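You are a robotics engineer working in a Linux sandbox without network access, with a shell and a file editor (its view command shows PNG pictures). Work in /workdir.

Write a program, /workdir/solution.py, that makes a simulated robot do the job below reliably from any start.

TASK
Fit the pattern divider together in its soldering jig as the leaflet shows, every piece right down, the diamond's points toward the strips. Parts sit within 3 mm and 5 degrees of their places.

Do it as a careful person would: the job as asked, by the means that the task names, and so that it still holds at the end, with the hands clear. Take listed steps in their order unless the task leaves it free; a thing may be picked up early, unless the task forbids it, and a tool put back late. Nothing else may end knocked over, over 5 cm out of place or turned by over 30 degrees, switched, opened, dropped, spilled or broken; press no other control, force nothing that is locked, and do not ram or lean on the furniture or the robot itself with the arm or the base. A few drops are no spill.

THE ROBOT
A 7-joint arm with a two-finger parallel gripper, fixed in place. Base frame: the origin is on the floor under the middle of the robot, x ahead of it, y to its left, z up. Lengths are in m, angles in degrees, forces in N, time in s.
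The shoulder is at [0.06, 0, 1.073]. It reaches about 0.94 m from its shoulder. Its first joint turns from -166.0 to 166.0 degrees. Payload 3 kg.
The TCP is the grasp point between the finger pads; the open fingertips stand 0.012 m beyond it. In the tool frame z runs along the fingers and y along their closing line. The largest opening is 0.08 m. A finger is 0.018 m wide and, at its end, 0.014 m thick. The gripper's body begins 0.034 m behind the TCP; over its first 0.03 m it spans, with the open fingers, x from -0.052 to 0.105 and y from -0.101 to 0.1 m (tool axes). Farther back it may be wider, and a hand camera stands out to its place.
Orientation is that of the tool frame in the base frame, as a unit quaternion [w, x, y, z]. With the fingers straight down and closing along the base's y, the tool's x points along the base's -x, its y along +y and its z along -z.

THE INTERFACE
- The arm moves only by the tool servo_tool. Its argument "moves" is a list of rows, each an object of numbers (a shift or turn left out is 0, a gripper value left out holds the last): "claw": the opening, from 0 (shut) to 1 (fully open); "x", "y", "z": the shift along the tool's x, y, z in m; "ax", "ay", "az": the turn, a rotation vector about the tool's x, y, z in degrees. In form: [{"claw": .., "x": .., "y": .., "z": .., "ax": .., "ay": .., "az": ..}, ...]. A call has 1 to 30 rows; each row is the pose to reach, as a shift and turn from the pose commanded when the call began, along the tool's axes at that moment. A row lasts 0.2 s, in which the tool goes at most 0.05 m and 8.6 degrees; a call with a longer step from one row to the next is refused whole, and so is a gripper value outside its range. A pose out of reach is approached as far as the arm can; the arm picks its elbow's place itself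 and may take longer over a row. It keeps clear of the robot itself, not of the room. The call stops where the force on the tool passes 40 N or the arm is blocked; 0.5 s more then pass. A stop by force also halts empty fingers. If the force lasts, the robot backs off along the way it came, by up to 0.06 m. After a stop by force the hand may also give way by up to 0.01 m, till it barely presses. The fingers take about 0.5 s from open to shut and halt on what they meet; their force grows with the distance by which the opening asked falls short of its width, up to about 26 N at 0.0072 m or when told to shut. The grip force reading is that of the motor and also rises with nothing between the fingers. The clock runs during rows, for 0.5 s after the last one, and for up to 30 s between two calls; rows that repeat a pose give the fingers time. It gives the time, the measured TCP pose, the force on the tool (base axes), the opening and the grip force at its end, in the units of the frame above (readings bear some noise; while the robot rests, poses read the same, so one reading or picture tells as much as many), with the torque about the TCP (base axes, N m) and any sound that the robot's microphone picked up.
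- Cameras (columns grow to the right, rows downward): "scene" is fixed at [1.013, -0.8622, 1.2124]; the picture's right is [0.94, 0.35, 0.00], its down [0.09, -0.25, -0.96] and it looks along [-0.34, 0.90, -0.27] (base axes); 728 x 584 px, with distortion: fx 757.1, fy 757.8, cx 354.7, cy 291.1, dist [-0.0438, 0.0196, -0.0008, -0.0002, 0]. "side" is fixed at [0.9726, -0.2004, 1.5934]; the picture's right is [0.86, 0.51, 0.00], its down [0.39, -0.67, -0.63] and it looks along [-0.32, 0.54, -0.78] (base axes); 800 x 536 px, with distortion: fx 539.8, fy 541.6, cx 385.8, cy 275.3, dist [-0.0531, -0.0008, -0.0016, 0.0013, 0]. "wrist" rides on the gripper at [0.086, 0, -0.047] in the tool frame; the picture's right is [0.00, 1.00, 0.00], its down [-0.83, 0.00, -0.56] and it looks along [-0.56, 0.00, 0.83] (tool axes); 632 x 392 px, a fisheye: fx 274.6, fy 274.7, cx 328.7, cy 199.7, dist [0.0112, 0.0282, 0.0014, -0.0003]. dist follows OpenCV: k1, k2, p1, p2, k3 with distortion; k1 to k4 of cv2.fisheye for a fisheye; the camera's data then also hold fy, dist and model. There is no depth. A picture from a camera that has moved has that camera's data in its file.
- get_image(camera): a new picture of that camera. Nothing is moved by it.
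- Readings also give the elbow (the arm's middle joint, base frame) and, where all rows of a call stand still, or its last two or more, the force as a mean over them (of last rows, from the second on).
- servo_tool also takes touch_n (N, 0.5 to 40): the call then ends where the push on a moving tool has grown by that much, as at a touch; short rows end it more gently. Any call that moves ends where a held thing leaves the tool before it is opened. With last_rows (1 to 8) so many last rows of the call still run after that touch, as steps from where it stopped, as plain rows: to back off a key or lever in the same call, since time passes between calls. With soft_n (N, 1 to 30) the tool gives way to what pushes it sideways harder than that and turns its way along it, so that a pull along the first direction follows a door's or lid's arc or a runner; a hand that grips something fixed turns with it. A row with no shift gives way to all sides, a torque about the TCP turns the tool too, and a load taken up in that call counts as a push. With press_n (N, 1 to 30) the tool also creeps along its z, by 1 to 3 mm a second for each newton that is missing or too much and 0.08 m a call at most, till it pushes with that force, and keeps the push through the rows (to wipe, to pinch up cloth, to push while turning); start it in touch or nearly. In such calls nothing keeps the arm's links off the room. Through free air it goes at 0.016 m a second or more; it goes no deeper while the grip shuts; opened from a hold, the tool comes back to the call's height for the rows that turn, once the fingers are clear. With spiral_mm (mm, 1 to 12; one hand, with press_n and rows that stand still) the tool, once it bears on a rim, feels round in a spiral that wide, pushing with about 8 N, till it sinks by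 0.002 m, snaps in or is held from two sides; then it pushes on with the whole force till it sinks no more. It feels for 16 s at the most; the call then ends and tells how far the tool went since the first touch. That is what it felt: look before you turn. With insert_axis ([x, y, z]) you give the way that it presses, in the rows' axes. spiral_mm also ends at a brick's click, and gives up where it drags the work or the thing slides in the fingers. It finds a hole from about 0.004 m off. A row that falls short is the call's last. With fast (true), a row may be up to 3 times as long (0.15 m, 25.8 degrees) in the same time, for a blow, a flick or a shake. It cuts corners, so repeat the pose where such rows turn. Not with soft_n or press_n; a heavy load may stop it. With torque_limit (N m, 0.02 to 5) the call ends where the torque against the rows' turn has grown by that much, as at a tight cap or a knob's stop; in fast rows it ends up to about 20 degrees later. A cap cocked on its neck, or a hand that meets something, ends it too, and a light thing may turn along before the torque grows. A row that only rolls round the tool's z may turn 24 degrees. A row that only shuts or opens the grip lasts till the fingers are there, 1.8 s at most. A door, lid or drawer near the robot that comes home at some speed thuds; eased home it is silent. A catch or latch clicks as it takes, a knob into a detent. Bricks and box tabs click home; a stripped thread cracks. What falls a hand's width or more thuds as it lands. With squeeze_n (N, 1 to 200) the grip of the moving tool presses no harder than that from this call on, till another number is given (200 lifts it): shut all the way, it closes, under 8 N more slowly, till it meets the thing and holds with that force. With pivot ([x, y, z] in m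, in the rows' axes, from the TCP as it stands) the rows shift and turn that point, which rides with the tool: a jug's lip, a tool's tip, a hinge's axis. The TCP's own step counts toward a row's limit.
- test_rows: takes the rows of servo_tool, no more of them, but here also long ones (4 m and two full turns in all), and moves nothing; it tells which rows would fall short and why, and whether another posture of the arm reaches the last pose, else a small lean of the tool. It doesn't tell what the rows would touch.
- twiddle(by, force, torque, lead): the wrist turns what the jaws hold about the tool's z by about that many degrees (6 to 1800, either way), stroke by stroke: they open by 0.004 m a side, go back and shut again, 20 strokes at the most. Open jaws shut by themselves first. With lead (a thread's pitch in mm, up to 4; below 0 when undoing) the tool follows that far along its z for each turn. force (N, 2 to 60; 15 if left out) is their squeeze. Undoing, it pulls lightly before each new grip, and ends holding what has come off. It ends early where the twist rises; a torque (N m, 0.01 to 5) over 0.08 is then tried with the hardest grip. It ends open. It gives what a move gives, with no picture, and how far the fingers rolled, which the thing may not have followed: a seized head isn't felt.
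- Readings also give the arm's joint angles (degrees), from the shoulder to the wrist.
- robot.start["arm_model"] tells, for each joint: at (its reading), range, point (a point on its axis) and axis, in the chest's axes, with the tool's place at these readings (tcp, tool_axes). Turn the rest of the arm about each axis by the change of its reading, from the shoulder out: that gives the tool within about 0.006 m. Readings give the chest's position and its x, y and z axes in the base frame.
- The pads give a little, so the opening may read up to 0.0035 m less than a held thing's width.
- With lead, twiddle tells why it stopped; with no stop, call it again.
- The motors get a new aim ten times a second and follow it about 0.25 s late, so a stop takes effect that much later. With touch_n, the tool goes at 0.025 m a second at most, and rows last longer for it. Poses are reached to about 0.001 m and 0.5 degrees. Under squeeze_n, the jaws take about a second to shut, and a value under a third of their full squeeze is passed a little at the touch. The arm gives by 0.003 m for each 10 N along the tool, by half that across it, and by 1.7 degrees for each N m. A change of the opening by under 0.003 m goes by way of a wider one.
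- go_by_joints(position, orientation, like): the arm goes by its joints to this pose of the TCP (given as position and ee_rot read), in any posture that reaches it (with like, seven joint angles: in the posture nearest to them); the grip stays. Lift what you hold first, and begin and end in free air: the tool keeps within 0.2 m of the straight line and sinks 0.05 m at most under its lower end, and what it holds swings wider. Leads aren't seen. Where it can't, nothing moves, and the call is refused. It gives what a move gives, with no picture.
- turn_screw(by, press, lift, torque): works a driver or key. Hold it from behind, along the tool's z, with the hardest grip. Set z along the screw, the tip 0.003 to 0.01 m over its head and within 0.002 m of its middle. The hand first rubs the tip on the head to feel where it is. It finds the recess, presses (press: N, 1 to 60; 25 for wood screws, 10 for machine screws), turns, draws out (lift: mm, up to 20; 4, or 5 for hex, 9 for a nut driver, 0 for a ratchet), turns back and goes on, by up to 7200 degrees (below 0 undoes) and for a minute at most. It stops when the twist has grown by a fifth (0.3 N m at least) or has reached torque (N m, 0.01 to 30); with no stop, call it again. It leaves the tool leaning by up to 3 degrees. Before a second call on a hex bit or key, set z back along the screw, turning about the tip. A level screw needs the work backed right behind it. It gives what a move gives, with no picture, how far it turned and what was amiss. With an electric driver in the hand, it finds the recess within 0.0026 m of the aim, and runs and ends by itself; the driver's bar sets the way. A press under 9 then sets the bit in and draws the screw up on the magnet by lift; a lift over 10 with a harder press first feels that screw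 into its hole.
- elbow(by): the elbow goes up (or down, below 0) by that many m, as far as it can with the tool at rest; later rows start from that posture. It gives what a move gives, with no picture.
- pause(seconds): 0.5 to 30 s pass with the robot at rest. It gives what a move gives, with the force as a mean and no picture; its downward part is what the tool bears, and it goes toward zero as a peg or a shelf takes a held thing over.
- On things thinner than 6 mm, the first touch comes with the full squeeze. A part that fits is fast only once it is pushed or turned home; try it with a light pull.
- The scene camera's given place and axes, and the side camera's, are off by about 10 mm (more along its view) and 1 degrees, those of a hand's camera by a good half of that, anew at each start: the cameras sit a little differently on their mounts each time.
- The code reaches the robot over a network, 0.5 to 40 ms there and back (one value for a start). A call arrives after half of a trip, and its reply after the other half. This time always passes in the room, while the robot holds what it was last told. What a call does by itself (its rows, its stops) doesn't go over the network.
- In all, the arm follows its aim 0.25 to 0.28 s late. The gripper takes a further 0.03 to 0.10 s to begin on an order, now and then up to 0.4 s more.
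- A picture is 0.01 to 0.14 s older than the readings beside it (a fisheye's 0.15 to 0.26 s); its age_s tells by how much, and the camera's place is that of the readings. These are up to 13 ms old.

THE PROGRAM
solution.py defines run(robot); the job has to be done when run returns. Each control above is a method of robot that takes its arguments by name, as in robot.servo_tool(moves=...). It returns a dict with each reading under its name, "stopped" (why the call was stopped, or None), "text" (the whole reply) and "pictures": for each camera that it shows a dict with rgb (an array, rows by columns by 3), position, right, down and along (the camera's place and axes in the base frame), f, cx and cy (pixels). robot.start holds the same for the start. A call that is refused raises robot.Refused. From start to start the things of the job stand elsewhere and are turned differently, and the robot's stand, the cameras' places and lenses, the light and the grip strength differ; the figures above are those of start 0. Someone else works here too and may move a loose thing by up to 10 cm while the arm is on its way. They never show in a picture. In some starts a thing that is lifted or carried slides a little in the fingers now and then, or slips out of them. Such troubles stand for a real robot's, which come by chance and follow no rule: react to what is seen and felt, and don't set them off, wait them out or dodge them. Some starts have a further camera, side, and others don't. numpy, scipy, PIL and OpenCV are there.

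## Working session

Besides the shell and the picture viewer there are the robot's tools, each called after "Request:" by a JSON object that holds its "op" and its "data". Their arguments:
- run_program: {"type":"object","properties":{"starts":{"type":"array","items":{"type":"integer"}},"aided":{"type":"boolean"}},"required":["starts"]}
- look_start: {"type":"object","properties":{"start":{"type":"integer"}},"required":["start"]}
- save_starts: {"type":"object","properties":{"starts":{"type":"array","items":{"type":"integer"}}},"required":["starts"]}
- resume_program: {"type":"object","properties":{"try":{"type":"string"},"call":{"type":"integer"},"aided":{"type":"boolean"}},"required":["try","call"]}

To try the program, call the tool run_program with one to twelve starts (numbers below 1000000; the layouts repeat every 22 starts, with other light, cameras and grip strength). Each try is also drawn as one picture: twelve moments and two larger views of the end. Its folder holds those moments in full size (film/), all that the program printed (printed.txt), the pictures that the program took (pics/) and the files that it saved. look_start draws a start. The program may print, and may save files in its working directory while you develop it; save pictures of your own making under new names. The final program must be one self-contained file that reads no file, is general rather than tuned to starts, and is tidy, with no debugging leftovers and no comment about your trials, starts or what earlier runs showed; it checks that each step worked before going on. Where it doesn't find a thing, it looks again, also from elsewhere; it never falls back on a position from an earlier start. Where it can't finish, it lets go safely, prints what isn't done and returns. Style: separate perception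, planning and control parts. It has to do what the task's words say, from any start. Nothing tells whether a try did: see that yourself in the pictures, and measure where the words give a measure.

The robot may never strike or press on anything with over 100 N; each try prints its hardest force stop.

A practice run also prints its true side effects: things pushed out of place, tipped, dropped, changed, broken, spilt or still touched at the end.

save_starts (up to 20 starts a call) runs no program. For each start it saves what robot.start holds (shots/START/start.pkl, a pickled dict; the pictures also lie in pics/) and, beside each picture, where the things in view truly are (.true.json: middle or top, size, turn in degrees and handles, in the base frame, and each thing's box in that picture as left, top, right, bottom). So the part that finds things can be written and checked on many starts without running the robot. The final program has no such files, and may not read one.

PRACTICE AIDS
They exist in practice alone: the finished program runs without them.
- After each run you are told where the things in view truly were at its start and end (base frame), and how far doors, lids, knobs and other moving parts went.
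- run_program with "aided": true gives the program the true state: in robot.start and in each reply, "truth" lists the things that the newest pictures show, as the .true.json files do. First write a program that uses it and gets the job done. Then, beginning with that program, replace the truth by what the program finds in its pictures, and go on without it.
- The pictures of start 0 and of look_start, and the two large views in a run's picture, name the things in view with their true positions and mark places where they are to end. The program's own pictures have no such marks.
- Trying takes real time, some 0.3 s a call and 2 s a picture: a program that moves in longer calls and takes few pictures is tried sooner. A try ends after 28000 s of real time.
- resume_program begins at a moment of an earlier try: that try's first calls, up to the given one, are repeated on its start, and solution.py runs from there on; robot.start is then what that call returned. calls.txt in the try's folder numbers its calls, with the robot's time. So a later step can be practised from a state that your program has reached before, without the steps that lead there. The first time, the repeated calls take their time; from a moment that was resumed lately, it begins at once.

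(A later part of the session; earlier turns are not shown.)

View /workdir/v/a.png

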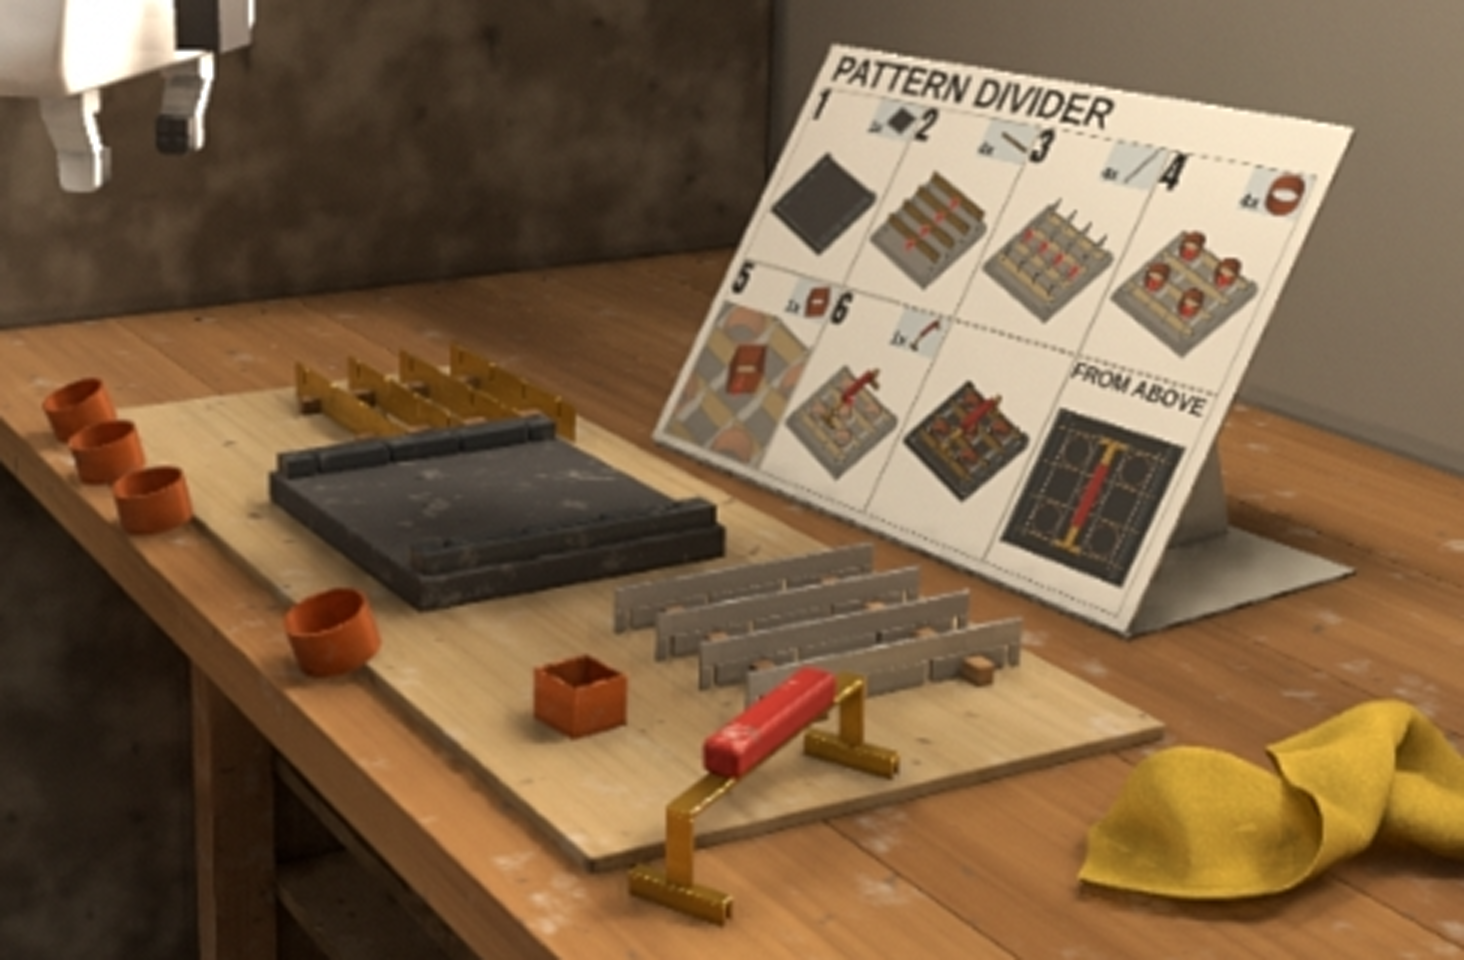

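View /workdir/v/b.png

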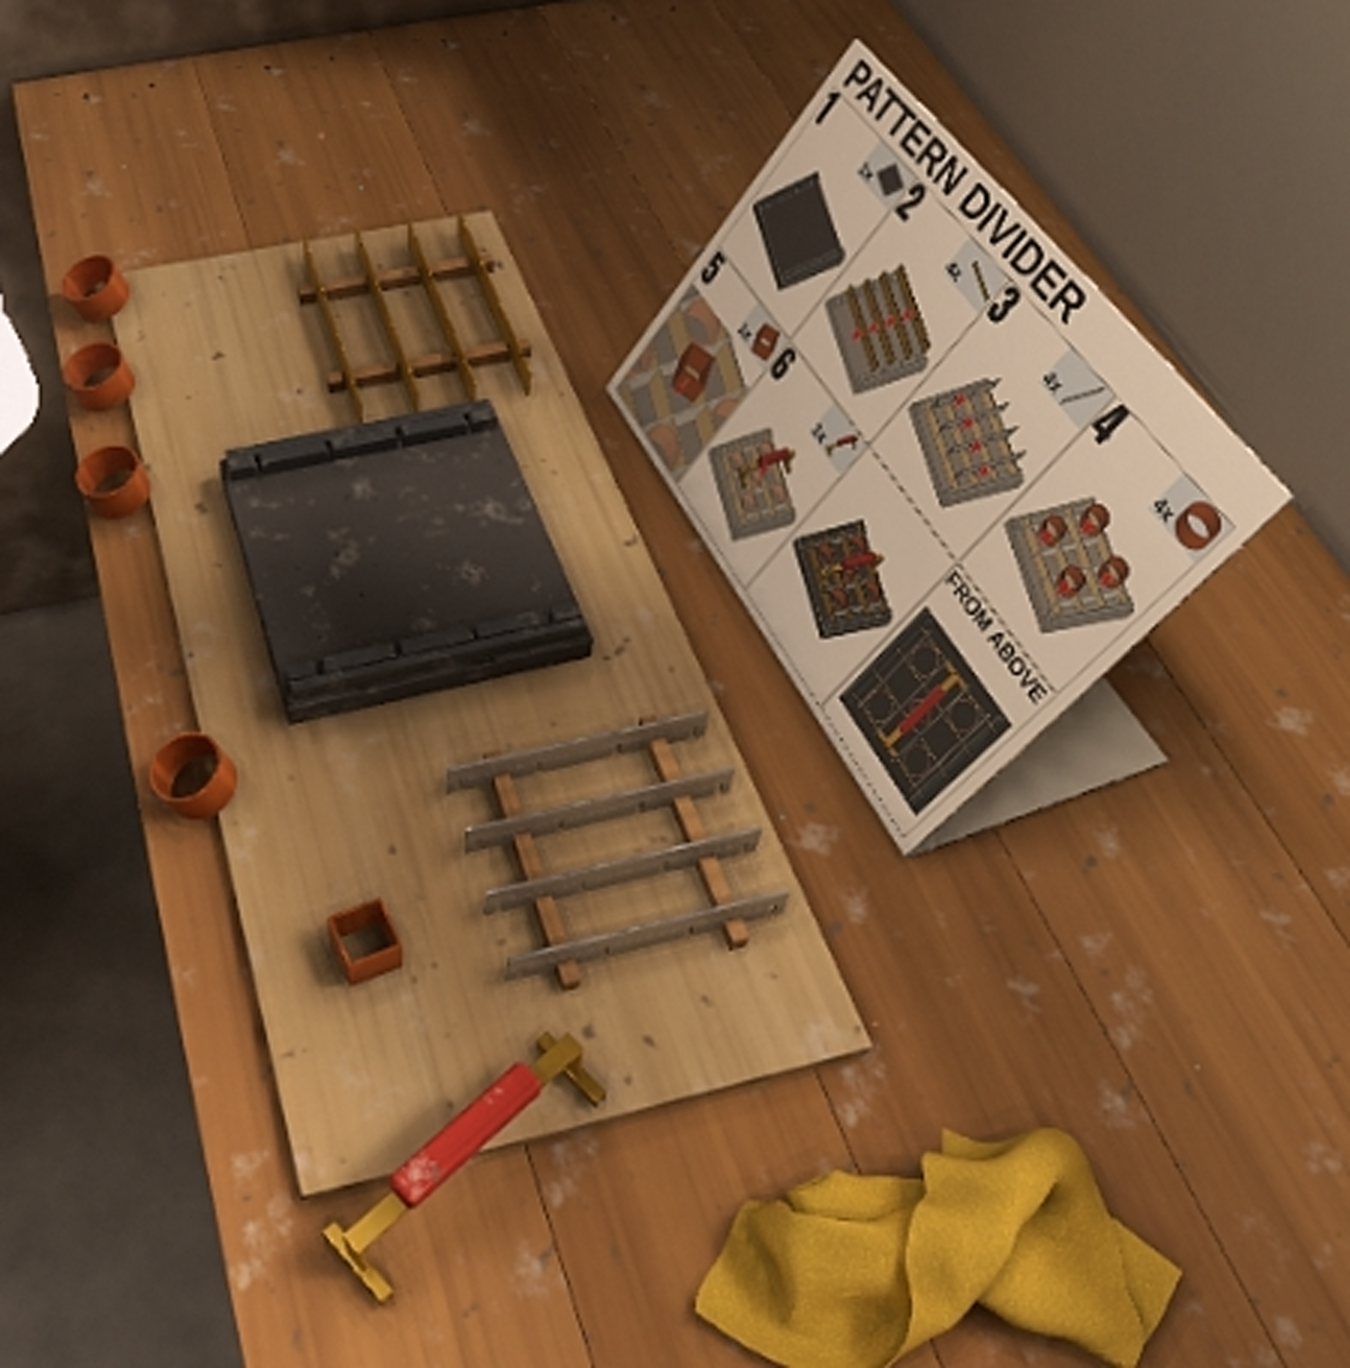

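```bash
cd /workdir; cat > dump.py <<'E'
import pickle, json, sys, numpy as np, glob
for i in range(22):
    try: s=pickle.load(open(f'shots/{i}/start.pkl','rb'))
    except: continue
    seen={}
    for f in glob.glob(f'shots/{i}/pics/*.true.json'):
        for t in json.load(open(f))['things']:
            seen[(t['name'],tuple(t['centre']))]=t
    print('==',i,s['position'],list(s['pictures']),len(seen))
    o=''
    last=''
    for k in sorted(seen):
        t=seen[k]
        if 'strip' in t['name'] and t['name']==last: continue
        last=t['name']
        o+=f" {t['name'].split()[-1][:3]}({t['centre'][0]:.2f},{t['centre'][1]:.2f},{t['centre'][2]:.3f},y{t['yaw']:.0f},t{t['tilt']})"
    print(o, {tuple(t['size']) for t in seen.values()} if i in(0,) else len({tuple(t['size']) for t in seen.values()}))
E
python3 dump.py
python3 -c "
import cv2,numpy as np,os
ims=[]
for i in range(20):
    f=f'shots/{i}/pics/000_side.png'
    if not os.path.exists(f): f=f'shots/{i}/pics/000_scene.png'
    im=cv2.resize(cv2.imread(f),(400,280),interpolation=cv2.INTER_AREA); cv2.putText(im,str(i),(5,25),0,1,(0,255,0),2); ims.append(im)
cv2.imwrite('v/a.png',np.vstack([np.hstack(ims[i*4:i*4+4]) for i in range(5)]))
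"
```

```text
== 0 [0.5511, 0.0622, 1.0366] ['scene', 'wrist', 'side'] 16
 han(0.85,0.06,0.776,y162,t3) dia(0.74,0.14,0.762,y-37,t0) rin(0.28,0.51,0.760,y-54,t21) rin(0.34,0.43,0.758,y-25,t14) rin(0.41,0.35,0.757,y54,t12) rin(0.60,0.18,0.760,y-167,t19) boa(0.64,0.38,0.750,y-45,t0) str(0.46,0.56,0.762,y-45,t0) jig(0.61,0.40,0.765,y136,t0) str(0.79,0.32,0.762,y45,t0) {(0.166, 0.002, 0.026), (0.046, 0.046, 0.026), (0.74, 0.32, 0.02), (0.046, 0.158, 0.062), (0.032, 0.032, 0.026), (0.19, 0.002, 0.026), (0.216, 0.2, 0.032)}
== 1 [0.4088, 0.127, 1.0933] ['scene', 'wrist', 'side'] 15
 han(0.82,0.16,0.780,y-45,t0) dia(0.69,0.08,0.762,y140,t0) rin(0.22,0.54,0.762,y180,t0) rin(0.32,0.53,0.762,y128,t0) rin(0.35,0.35,0.759,y47,t15) rin(0.54,0.17,0.759,y107,t15) str(0.39,0.56,0.762,y-45,t0) jig(0.57,0.39,0.765,y-45,t0) str(0.72,0.32,0.762,y45,t0) 6
== 2 [0.1824, 0.3821, 1.0513] ['scene', 'wrist', 'side'] 15
 han(0.77,0.03,0.776,y-52,t3) dia(0.64,0.06,0.758,y-103,t20) rin(0.27,0.42,0.758,y-110,t13) rin(0.39,0.48,0.762,y-134,t0) rin(0.40,0.38,0.762,y-135,t0) rin(0.54,0.21,0.762,y45,t0) str(0.42,0.52,0.762,y-45,t0) jig(0.61,0.35,0.765,y-45,t0) str(0.75,0.28,0.762,y45,t0) 6
== 3 [0.445, 0.176, 1.0358] ['scene', 'wrist', 'side'] 16
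 han(0.83,0.17,0.780,y-33,t0) dia(0.71,0.12,0.762,y-14,t0) rin(0.32,0.60,0.762,y-10,t0) rin(0.38,0.54,0.762,y118,t0) rin(0.40,0.45,0.762,y31,t0) rin(0.63,0.17,0.762,y-38,t0) boa(0.60,0.42,0.750,y-45,t0) str(0.42,0.59,0.762,y-45,t0) jig(0.61,0.42,0.765,y-45,t0) str(0.75,0.35,0.762,y45,t0) 7
== 4 [0.5059, 0.1505, 0.9999] ['scene', 'wrist', 'side'] 16
 han(0.88,0.12,0.780,y-29,t0) dia(0.68,0.11,0.762,y-147,t0) rin(0.25,0.51,0.762,y-26,t0) rin(0.30,0.40,0.758,y120,t14) rin(0.40,0.29,0.757,y119,t12) rin(0.58,0.18,0.762,y92,t0) boa(0.60,0.35,0.750,y-45,t0) str(0.42,0.52,0.762,y-45,t0) jig(0.64,0.37,0.765,y-47,t0) str(0.75,0.28,0.762,y45,t0) 7
== 5 [0.4027, 0.2708, 1.0655] ['scene', 'wrist', 'side'] 16
 han(0.81,0.10,0.776,y-19,t3) dia(0.72,0.19,0.762,y-106,t0) rin(0.22,0.57,0.758,y-102,t14) rin(0.34,0.53,0.762,y-112,t0) rin(0.35,0.42,0.758,y108,t15) rin(0.62,0.18,0.762,y75,t0) boa(0.60,0.42,0.750,y-45,t0) str(0.42,0.59,0.762,y-45,t0) jig(0.61,0.42,0.765,y-45,t0) str(0.75,0.35,0.762,y45,t0) 7
== 6 [0.2641, 0.3109, 1.0076] ['scene', 'wrist', 'side'] 16
 han(0.82,0.23,0.780,y-45,t0) dia(0.69,0.25,0.762,y-129,t0) rin(0.25,0.63,0.762,y74,t0) rin(0.34,0.43,0.758,y-54,t14) rin(0.35,0.57,0.762,y153,t0) rin(0.58,0.19,0.759,y110,t15) boa(0.57,0.45,0.750,y-45,t0) str(0.39,0.63,0.762,y-45,t0) jig(0.60,0.45,0.765,y39,t0) str(0.72,0.39,0.762,y45,t0) 7
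== 7 [0.4238, 0.034, 1.0093] ['scene', 'wrist', 'side'] 15
 han(0.74,0.06,0.776,y-25,t3) dia(0.60,0.10,0.759,y-9,t15) rin(0.20,0.61,0.753,y-106,t0) rin(0.23,0.50,0.762,y-35,t0) rin(0.29,0.40,0.757,y-110,t12) rin(0.54,0.15,0.758,y131,t14) str(0.39,0.56,0.762,y-45,t0) jig(0.57,0.39,0.765,y-45,t0) str(0.72,0.32,0.762,y45,t0) 6
== 8 [0.4272, 0.234, 1.0422] ['scene', 'wrist', 'side'] 16
 han(0.89,0.15,0.780,y-28,t0) dia(0.70,0.05,0.762,y31,t0) rin(0.25,0.50,0.762,y-170,t0) rin(0.34,0.35,0.758,y26,t14) rin(0.38,0.47,0.762,y-150,t0) rin(0.65,0.10,0.762,y151,t0) boa(0.60,0.35,0.750,y-45,t0) str(0.42,0.52,0.762,y-45,t0) jig(0.58,0.35,0.765,y37,t0) str(0.75,0.28,0.762,y45,t0) 7
== 9 [0.1881, 0.3588, 1.0016] ['scene', 'wrist', 'side'] 15
 han(0.85,0.12,0.780,y-45,t0) dia(0.73,0.04,0.762,y-142,t0) rin(0.24,0.50,0.760,y-55,t19) rin(0.34,0.39,0.762,y154,t0) rin(0.39,0.32,0.759,y-119,t16) rin(0.59,0.14,0.762,y108,t0) str(0.42,0.52,0.762,y-45,t0) jig(0.62,0.38,0.765,y126,t0) str(0.75,0.28,0.762,y45,t0) 6
== 10 [0.3379, 0.3478, 1.0787] ['scene', 'wrist', 'side'] 16
 han(0.84,0.26,0.776,y-53,t3) dia(0.64,0.09,0.762,y8,t0) rin(0.15,0.57,0.758,y102,t13) rin(0.26,0.49,0.762,y179,t0) rin(0.34,0.40,0.762,y16,t0) rin(0.52,0.19,0.759,y153,t17) boa(0.53,0.42,0.750,y-45,t0) str(0.35,0.59,0.762,y-45,t0) jig(0.54,0.42,0.765,y-45,t0) str(0.68,0.35,0.762,y45,t0) 7
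== 11 [0.4019, 0.0991, 1.0306] ['scene', 'wrist', 'side'] 16
 han(0.90,0.00,0.776,y-132,t3) dia(0.72,-0.01,0.759,y-153,t18) rin(0.29,0.47,0.762,y-84,t0) rin(0.34,0.36,0.759,y100,t16) rin(0.47,0.26,0.762,y40,t0) rin(0.61,0.13,0.762,y-27,t0) boa(0.64,0.31,0.750,y-45,t0) str(0.46,0.49,0.762,y-45,t0) jig(0.64,0.32,0.765,y-45,t0) str(0.79,0.24,0.762,y45,t0) 7
== 12 [0.229, 0.3219, 1.0278] ['scene', 'wrist', 'side'] 15
 han(0.85,0.19,0.780,y-45,t0) dia(0.74,0.12,0.762,y8,t0) rin(0.27,0.59,0.762,y35,t0) rin(0.39,0.42,0.762,y38,t0) rin(0.43,0.52,0.762,y-63,t0) rin(0.62,0.17,0.762,y69,t0) str(0.42,0.59,0.762,y-45,t0) jig(0.59,0.39,0.765,y127,t0) str(0.75,0.35,0.762,y45,t0) 6
== 13 [0.4813, 0.0805, 1.0757] ['scene', 'wrist', 'side'] 15
 han(0.91,0.25,0.776,y-40,t3) dia(0.75,0.17,0.762,y-148,t0) rin(0.23,0.60,0.758,y127,t15) rin(0.31,0.56,0.762,y-11,t0) rin(0.39,0.43,0.762,y86,t0) rin(0.64,0.18,0.762,y127,t0) str(0.42,0.59,0.762,y-45,t0) jig(0.61,0.42,0.765,y-45,t0) str(0.75,0.35,0.762,y45,t0) 6
== 14 [0.5238, 0.0554, 1.0764] ['scene', 'wrist', 'side'] 15
 han(0.85,0.19,0.780,y-45,t0) dia(0.67,0.16,0.762,y-154,t0) rin(0.32,0.61,0.762,y-72,t0) rin(0.39,0.57,0.762,y-52,t0) rin(0.43,0.39,0.762,y-165,t0) rin(0.67,0.25,0.762,y-156,t0) str(0.42,0.59,0.762,y-45,t0) jig(0.61,0.42,0.765,y-45,t0) str(0.75,0.35,0.762,y45,t0) 6
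== 15 [0.0975, 0.4297, 1.0995] ['scene', 'wrist', 'side'] 15
 han(0.79,0.07,0.776,y178,t3) dia(0.62,0.09,0.759,y158,t19) rin(0.24,0.49,0.762,y72,t0) rin(0.27,0.60,0.762,y40,t0) rin(0.37,0.39,0.762,y50,t0) rin(0.52,0.24,0.762,y50,t0) str(0.39,0.56,0.762,y-45,t0) jig(0.57,0.39,0.765,y-45,t0) str(0.72,0.32,0.762,y45,t0) 6
== 16 [0.3914, 0.2869, 1.0525] ['scene', 'wrist', 'side'] 16
 han(0.75,0.15,0.780,y-29,t0) dia(0.64,0.20,0.762,y-129,t0) rin(0.21,0.54,0.762,y-41,t0) rin(0.27,0.46,0.762,y101,t0) rin(0.35,0.47,0.762,y-45,t0) rin(0.58,0.24,0.762,y-45,t0) boa(0.53,0.42,0.750,y-45,t0) str(0.35,0.59,0.762,y-45,t0) jig(0.50,0.37,0.765,y-143,t0) str(0.68,0.35,0.762,y45,t0) 7
== 17 [0.0127, 0.4475, 1.0013] ['scene', 'wrist', 'side'] 15
 han(0.81,0.09,0.776,y-67,t3) dia(0.72,0.15,0.762,y64,t0) rin(0.24,0.68,0.753,y-127,t0) rin(0.36,0.59,0.762,y64,t0) rin(0.39,0.42,0.762,y46,t0) rin(0.63,0.18,0.762,y-3,t0) str(0.42,0.59,0.762,y-45,t0) jig(0.61,0.42,0.765,y-45,t0) str(0.75,0.35,0.762,y45,t0) 6
== 18 [0.1724, 0.3888, 1.0991] ['scene', 'wrist', 'side'] 15
 han(0.90,-0.01,0.780,y148,t0) dia(0.75,-0.04,0.760,y-84,t21) rin(0.37,0.36,0.762,y85,t0) rin(0.44,0.27,0.761,y129,t22) rin(0.48,0.34,0.762,y-56,t0) rin(0.62,0.09,0.760,y39,t19) str(0.49,0.45,0.762,y-45,t0) jig(0.70,0.29,0.765,y47,t0) str(0.82,0.21,0.762,y45,t0) 6
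== 19 [0.1917, 0.3925, 1.0083] ['scene', 'wrist', 'side'] 15
 han(0.84,0.15,0.780,y144,t0) dia(0.74,0.17,0.762,y158,t0) rin(0.29,0.51,0.762,y70,t0) rin(0.32,0.58,0.762,y-45,t0) rin(0.43,0.47,0.762,y-45,t0) rin(0.62,0.14,0.758,y-139,t12) str(0.42,0.59,0.762,y-45,t0) jig(0.56,0.38,0.765,y-145,t0) str(0.75,0.35,0.762,y45,t0) 6
```

View /workdir/v/a.png

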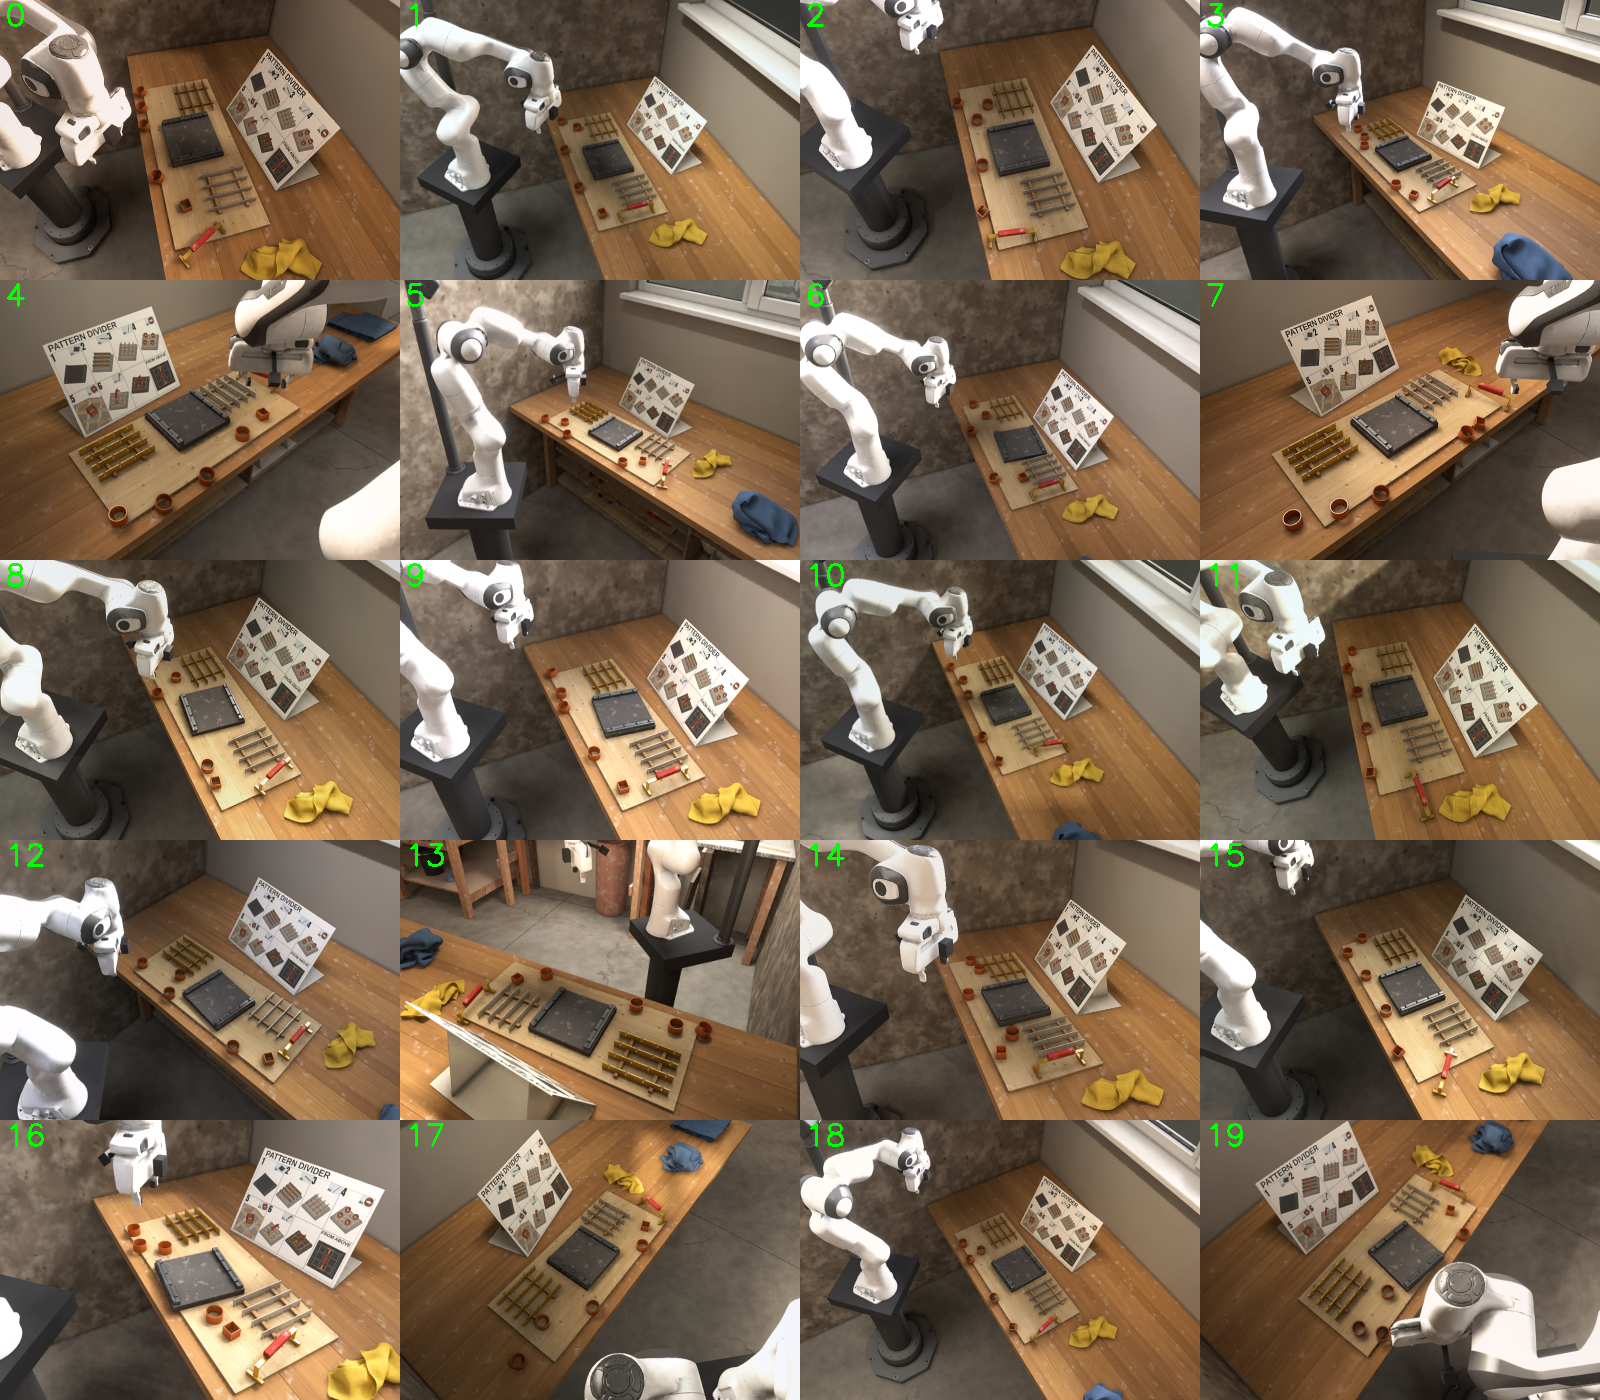

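Request:
{"op": "save_starts", "data": {"starts": [20,21]}}

```text
shots/20: start.pkl, pics/000_scene.true.json, pics/000_wrist.true.json, pics/000_side.true.json
shots/21: start.pkl, pics/000_scene.true.json, pics/000_wrist.true.json, pics/000_side.true.json
```

```bash
cd /workdir; cat > lib0.py <<'E'
import numpy as np, pickle, time
from scipy.spatial.transform import Rotation as Rot
def quat_R(q): return Rot.from_quat([q[1],q[2],q[3],q[0]]).as_matrix()
def Rz(d): return Rot.from_euler('z',d,degrees=True).as_matrix()
DOWN=np.array([[-1.,0,0],[0,1,0],[0,0,-1]])
def down(yaw,pitch=0,roll=0): return Rz(yaw)@DOWN@Rot.from_euler('yx',[pitch,roll],degrees=True).as_matrix()
CAM=np.array([0.086,0,-0.047]); AL=np.array([-0.56,0,0.83])
class Arm:
    def __init__(s,robot):
        s.r=robot; s.last=robot.start; s.log=[]
    @property
    def p(s): return np.array(s.last['position'])
    @property
    def R(s): return quat_R(s.last['ee_rot'])
    def move(s,p,R,claw=None,step=0.04,**kw):
        dp=s.R.T@(np.array(p)-s.p); rv=Rot.from_matrix(s.R.T@R).as_rotvec(degrees=True)
        n=int(max(1,np.ceil(np.linalg.norm(dp)/step),np.ceil(np.linalg.norm(rv)/8)))
        m=min(n,28)
        rows=[]
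        for i in range(1,m+1):
            a=dp*i/n; b=rv*i/n
            row=dict(x=a[0],y=a[1],z=a[2],ax=b[0],ay=b[1],az=b[2])
            if claw is not None: row['claw']=claw
            rows.append({k:float(v) for k,v in row.items()})
        s.last=s.r.servo_tool(moves=rows,**kw)
        if m<n and not s.last['stopped']: return s.move(p,R,claw,step,**kw)
        print('move',np.round(p,4),'err mm',np.round((s.p-p)*1000,1),np.round(Rot.from_matrix(R@s.R.T).as_rotvec(degrees=True),2),s.last['stopped'],s.last['joint angles'],list(s.last.get('pictures',{})))
        return s.last
    def look(s,target,dist,yaw,pitch=0,roll=0):
        R=down(yaw,pitch,roll)
        p=np.array(target)-R@(CAM+AL*dist)
        s.move(p,R)
        return s.snap()
    def snap(s,cam='wrist'):
        r=s.r.get_image(camera=cam)
        s.log.append(r); pickle.dump(s.log,open('log.pkl','wb'))
        return r
E
cat lib0.py > solution.py; cat >> solution.py <<'E'
def run(robot):
    a=Arm(robot)
    J=np.array([0.614,0.395,0.77])
    t=time.time()
    r=a.look(J,0.36,45,20)
    print(a.last['text']); print(r['text']); print(r.keys())
    a.look([0.78,0.62,0.88],0.2,45,-10)
    a.look([0.86,0.53,0.88],0.2,45,-10)
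    a.look([0.75,0.58,0.81],0.17,45,-10)
    a.look([0.84,0.48,0.81],0.17,45,-10)
    a.look(J,0.25,45,20)
    a.look(J+[-0.06,0.06,0],0.15,45,0)
    a.look(J+[0.06,-0.06,0],0.15,-45,0)
    a.look(J+[0.06,-0.06,0],0.15,-45,20)
    a.look([0.83,0.27,0.76],0.17,-45,0)
    a.look([0.788,0.315,0.76],0.14,-45,-10)
    a.look([0.85,0.064,0.78],0.17,-18,0)
    a.look([0.85,0.064,0.78],0.17,-90,0)
    a.look([0.742,0.141,0.76],0.15,0,10)
    a.look([0.46,0.558,0.76],0.25,45,0)
    a.look([0.46,0.558,0.76],0.14,45,-10)
    print(time.time()-t)
E
```

```text
(no output)
```

Request:
{"op": "run_program", "data": {"starts": [0], "aided": true}}

```text
start 0: the program ran to its end; ended at 31 s after 32 calls; force stops 0; side effects: none; picture: runs/003_start0/film.png
truly, at the start (base frame, m): soldering jig middle [0.614, 0.395, 0.765], turned 136.0 degrees; long brass strip middle [0.548, 0.647, 0.762], turned -45.0 degrees; tinned cross strip middle [0.788, 0.315, 0.762], turned 45.0 degrees; copper ring middle [0.277, 0.505, 0.76], turned -54.0 degrees; long brass strip middle [0.518, 0.617, 0.762], turned -45.0 degrees; tinned cross strip middle [0.818, 0.285, 0.762], turned 45.0 degrees; copper ring middle [0.337, 0.43, 0.758], turned -25.0 degrees; long brass strip middle [0.489, 0.588, 0.762], turned -45.0 degrees; tinned cross strip middle [0.848, 0.255, 0.762], turned 45.0 degrees; copper ring middle [0.409, 0.352, 0.757], turned 54.0 degrees; long brass strip middle [0.459, 0.558, 0.762], turned -45.0 degrees; tinned cross strip middle [0.878, 0.226, 0.762], turned 45.0 degrees; copper ring middle [0.596, 0.183, 0.76], turned -167.0 degrees; copper diamond middle [0.742, 0.141, 0.762], turned -37.0 degrees; bridge handle middle [0.85, 0.064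, 0.776], turned 162.0 degrees; divider board middle [0.636, 0.382, 0.75], turned -45.0 degrees
truly, at the end (base frame, m): soldering jig middle [0.614, 0.395, 0.765], turned 136.0 degrees; long brass strip middle [0.548, 0.647, 0.762], turned -45.0 degrees; tinned cross strip middle [0.788, 0.315, 0.762], turned 45.0 degrees; copper ring middle [0.277, 0.505, 0.76], turned -54.0 degrees; long brass strip middle [0.518, 0.617, 0.762], turned -45.0 degrees; tinned cross strip middle [0.818, 0.285, 0.762], turned 45.0 degrees; copper ring middle [0.337, 0.43, 0.758], turned -25.0 degrees; long brass strip middle [0.489, 0.588, 0.762], turned -45.0 degrees; tinned cross strip middle [0.848, 0.255, 0.762], turned 45.0 degrees; copper ring middle [0.409, 0.352, 0.757], turned 54.0 degrees; long brass strip middle [0.459, 0.558, 0.762], turned -45.0 degrees; tinned cross strip middle [0.878, 0.226, 0.762], turned 45.0 degrees; copper ring middle [0.596, 0.183, 0.76], turned -167.0 degrees; copper diamond middle [0.742, 0.141, 0.762], turned -37.0 degrees; bridge handle middle [0.85, 0.064, 0.776], turned 162.0 degrees; divider board middle [0.636, 0.382, 0.75], turned -45.0 degrees
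4 -0.3 -0.1] [ 0.08 -0.03 -0.01] None [26.6, 36.6, 14.4, 67.7, -10.3, 96.8, -4.6] []
time_s: 2.4
position: [0.5967, 0.3788, 1.0461]
ee_rot: [-0.161, -0.377, 0.91, -0.067]
ft_force: [-0.7, -0.2, 0.1]
moment: [-0.03, 0.01, 0.02]
grip_width: 0.0801
gripper_force: 0.1
joint angles: [26.6, 36.6, 14.4, 67.7, -10.3, 96.8, -4.6]
elbow: [0.278, 0.1314, 1.2797]
joints allow a turn about the tool's z of: [130.0, -220.0]
chest position: [-0.0002, -0.0, 1.0729]
chest axes: [[1.0, 0.0001, 0.0001], [-0.0001, 1.0, 0.0001], [-0.0001, -0.0001, 1.0]]
taken
dict_keys(['stopped', 'text', 'taken', 'truth', 'pictures'])
move [0.7473 0.5873 0.9927] err mm [ -83.9 -118.    26.8] [ 11.83 -11.68  -0.  ] None [35.2, 62.5, 10.3, 26.9, -9.9, 97.6, -5.1] []
move [0.8273 0.4973 0.9927] err mm [-163.5  -27.5   26.8] [ 1.169e+01 -1.162e+01 -1.000e-02] None [35.3, 62.5, 10.2, 26.8, -9.8, 97.5, -5.2] []
move [0.732  0.562  0.9011] err mm [-64.4 -86.5 110.1] [ 10.82 -10.73   0.04] None [35.6, 64.3, 10.1, 25.1, -9.7, 96.3, -5.2] []
move [0.822  0.462  0.9011] err mm [-147.8   12.   104.8] [ 10.35 -10.18  -0.06] None [35.6, 62.2, 7.4, 29.6, -7.2, 92.8, -5.8] []
move [0.6169 0.3979 0.9393] err mm [-0.6 -2.4  0. ] [-0.22  0.09  0.01] None [33.3, 45.5, 4.5, 67.3, -5.8, 87.0, -6.7] []
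move [0.5554 0.4564 0.8475] err mm [4.1 2.4 3.3] [ 0.13 -0.32  0.08] None [36.6, 38.5, 6.8, 96.4, -5.8, 45.7, 1.1] []
move [0.6754 0.3336 0.8475] err mm [-4.6 -2.   0. ] [-0.11  0.04 -0.08] None [37.8, 41.8, -11.0, 91.7, 10.2, 47.4, 67.5] []
move [0.6941 0.3149 0.8421] err mm [ 2.7  0.2 -1.5] [ 0.1  -0.01  0.25] None [23.8, 49.5, -2.2, 77.2, 22.5, 63.2, 55.6] []
move [0.8235 0.2765 0.8541] err mm [-3.2 -2.3 -0.1] [-0.02  0.26 -0.23] None [22.2, 76.9, -8.7, 26.0, 8.6, 77.1, 63.1] []
move [0.7848 0.3182 0.8295] err mm [2.5 0.8 3.3] [-0.25 -0.21 -0.05] None [32.2, 63.0, -12.0, 56.6, 1.8, 57.8, 71.0] []
move [0.8413 0.0668 0.8741] err mm [ 1.   1.4 -0.2] [ 0.45 -0.07  0.19] None [7.5, 59.2, -4.3, 55.3, 3.6, 65.7, 21.9] []
move [0.85   0.0732 0.8741] err mm [-1.3 -0.1  0.1] [-0.16 -0.    0.08] None [12.4, 62.6, -14.4, 50.3, 13.8, 68.4, 90.7] []
move [0.7574 0.141  0.836 ] err mm [-0.3 -0.5 -0.1] [-0.13  0.13 -0.22] None [9.8, 51.0, 1.6, 74.1, 0.8, 64.6, 10.4] []
move [0.4218 0.5198 0.9205] err mm [ 1.5  1.3 -1.8] [ 0.04 -0.11  0.08] None [38.4, 26.3, 18.1, 107.2, -10.6, 48.2, 17.0] []
move [0.4568 0.5548 0.8295] err mm [-0.9 -1.   2.9] [0.12 0.11 0.02] None [42.5, 38.4, 12.5, 104.1, -18.8, 29.5, 22.4] []
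65.52902793884277
```

```bash
cd /workdir; ls runs/003_start0 runs/003_start0/pics; cat runs/003_start0/calls.txt | head -8; head -c 600 runs/003_start0/printed.txt; cat > m.py <<'E'
import sys,cv2,numpy as np
# m.py out cols scale files...
out,cols,sc=sys.argv[1],int(sys.argv[2]),float(sys.argv[3])
ims=[]
for f in sys.argv[4:]:
    im=cv2.imread(f); im=cv2.resize(im,None,fx=sc,fy=sc,interpolation=cv2.INTER_CUBIC if sc>1 else cv2.INTER_AREA)
    cv2.putText(im,f.split('/')[-1][:-4],(5,20),0,0.6,(0,255,0),2); ims.append(im)
h=max(i.shape[0] for i in ims); w=max(i.shape[1] for i in ims)
ims=[np.pad(i,((0,h-i.shape[0]),(0,w-i.shape[1]),(0,0))) for i in ims]
while len(ims)%cols: ims.append(ims[0]*0)
cv2.imwrite(out,np.vstack([np.hstack(ims[i:i+cols]) for i in range(0,len(ims),cols)]))
E
python3 m.py v/a.png 3 0.9 runs/003_start0/pics/*wrist.png
```

```text
runs/003_start0:
calls.txt
film
film.png
log.pkl
pics
printed.txt
solution.py

runs/003_start0/pics:
000_scene.json
000_scene.png
000_side.json
000_side.png
000_wrist.json
000_wrist.png
002_wrist.json
002_wrist.png
004_wrist.json
004_wrist.png
006_wrist.json
006_wrist.png
009_wrist.json
009_wrist.png
011_wrist.json
011_wrist.png
013_wrist.json
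013_wrist.png
015_wrist.json
015_wrist.png
018_wrist.json
018_wrist.png
020_wrist.json
020_wrist.png
022_wrist.json
022_wrist.png
024_wrist.json
024_wrist.png
027_wrist.json
027_wrist.png
029_wrist.json
029_wrist.png
032_wrist.json
032_wrist.png
034_wrist.json
034_wrist.png
037_wrist.json
037_wrist.png
1 2.4 s servo_tool
2 2.4 s get_image
3 4.0 s servo_tool
4 4.0 s get_image
5 4.8 s servo_tool
6 4.8 s get_image
7 5.5 s servo_tool
8 5.5 s get_image
move [0.5981 0.3791 1.0462] err mm [-1.4 -0.3 -0.1] [ 0.08 -0.03 -0.01] None [26.6, 36.6, 14.4, 67.7, -10.3, 96.8, -4.6] []
time_s: 2.4
position: [0.5967, 0.3788, 1.0461]
ee_rot: [-0.161, -0.377, 0.91, -0.067]
ft_force: [-0.7, -0.2, 0.1]
moment: [-0.03, 0.01, 0.02]
grip_width: 0.0801
gripper_force: 0.1
joint angles: [26.6, 36.6, 14.4, 67.7, -10.3, 96.8, -4.6]
elbow: [0.278, 0.1314, 1.2797]
joints allow a turn about the tool's z of: [130.0, -220.0]
chest position: [-0.0002, -0.0, 1.0729]
chest axes: [[1.0, 0.0001, 0.0001], [-0.0001, 1.0, 0.0001], [-0.0001, -0.0001, 1.0]]
taken
dict_keys(['stopp
```

View /workdir/v/a.png

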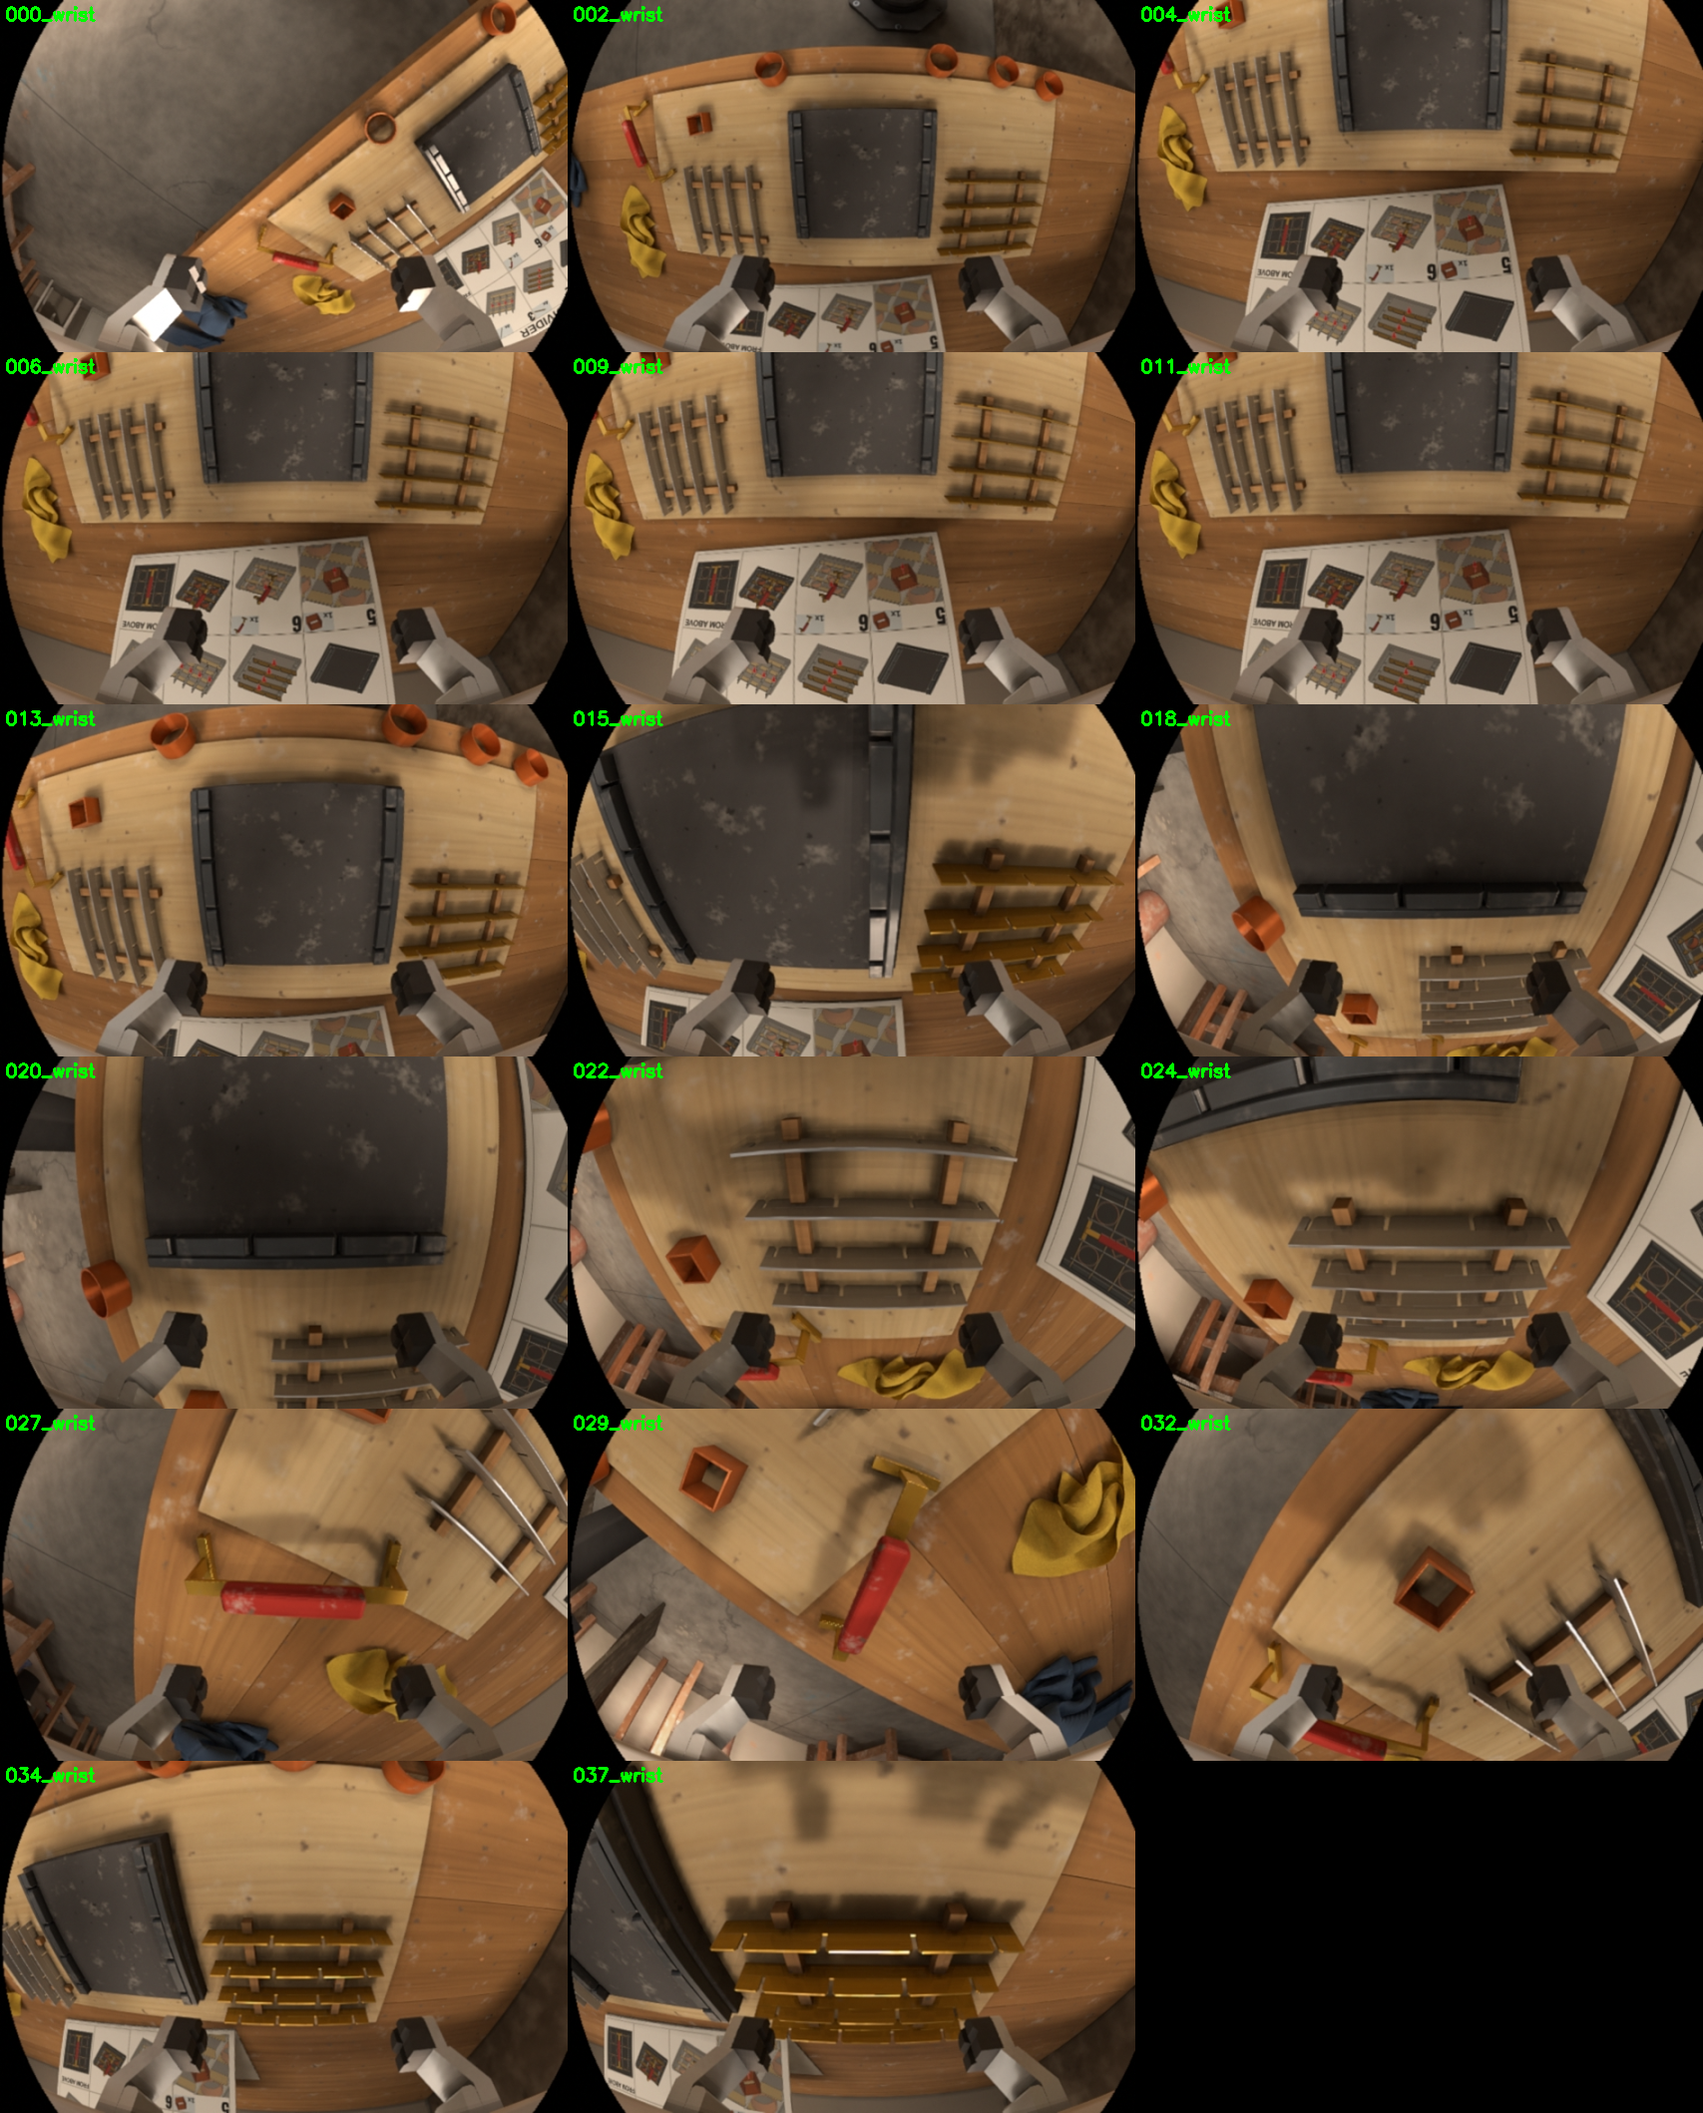

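```bash
cd /workdir; python3 -c "
import cv2,numpy as np
def c(f,x0,y0,x1,y1,s,rot=False,g=1):
    im=cv2.imread(f)[y0:y1,x0:x1]
    im=(255*(im/255.)**g).astype('uint8')
    if rot: im=im[::-1,::-1]
    return cv2.resize(im,None,fx=s,fy=s,interpolation=cv2.INTER_CUBIC)
P='runs/003_start0/pics/'
a=c(P+'011_wrist.png',110,190,450,392,4,True)
b=c(P+'037_wrist.png',160,150,500,290,4,False,.7)
cv2.imwrite('v/a.png',np.vstack([a,b]))
a=c(P+'024_wrist.png',160,150,500,270,4)
b=c(P+'020_wrist.png',160,180,500,250,4,g=.5)
d=c(P+'018_wrist.png',165,180,505,250,4,g=.5)
e=c(P+'027_wrist.png',160,120,500,250,4,g=.8)
cv2.imwrite('v/b.png',np.vstack([a,b,d,e]))
"
```

```text
(no output)
```

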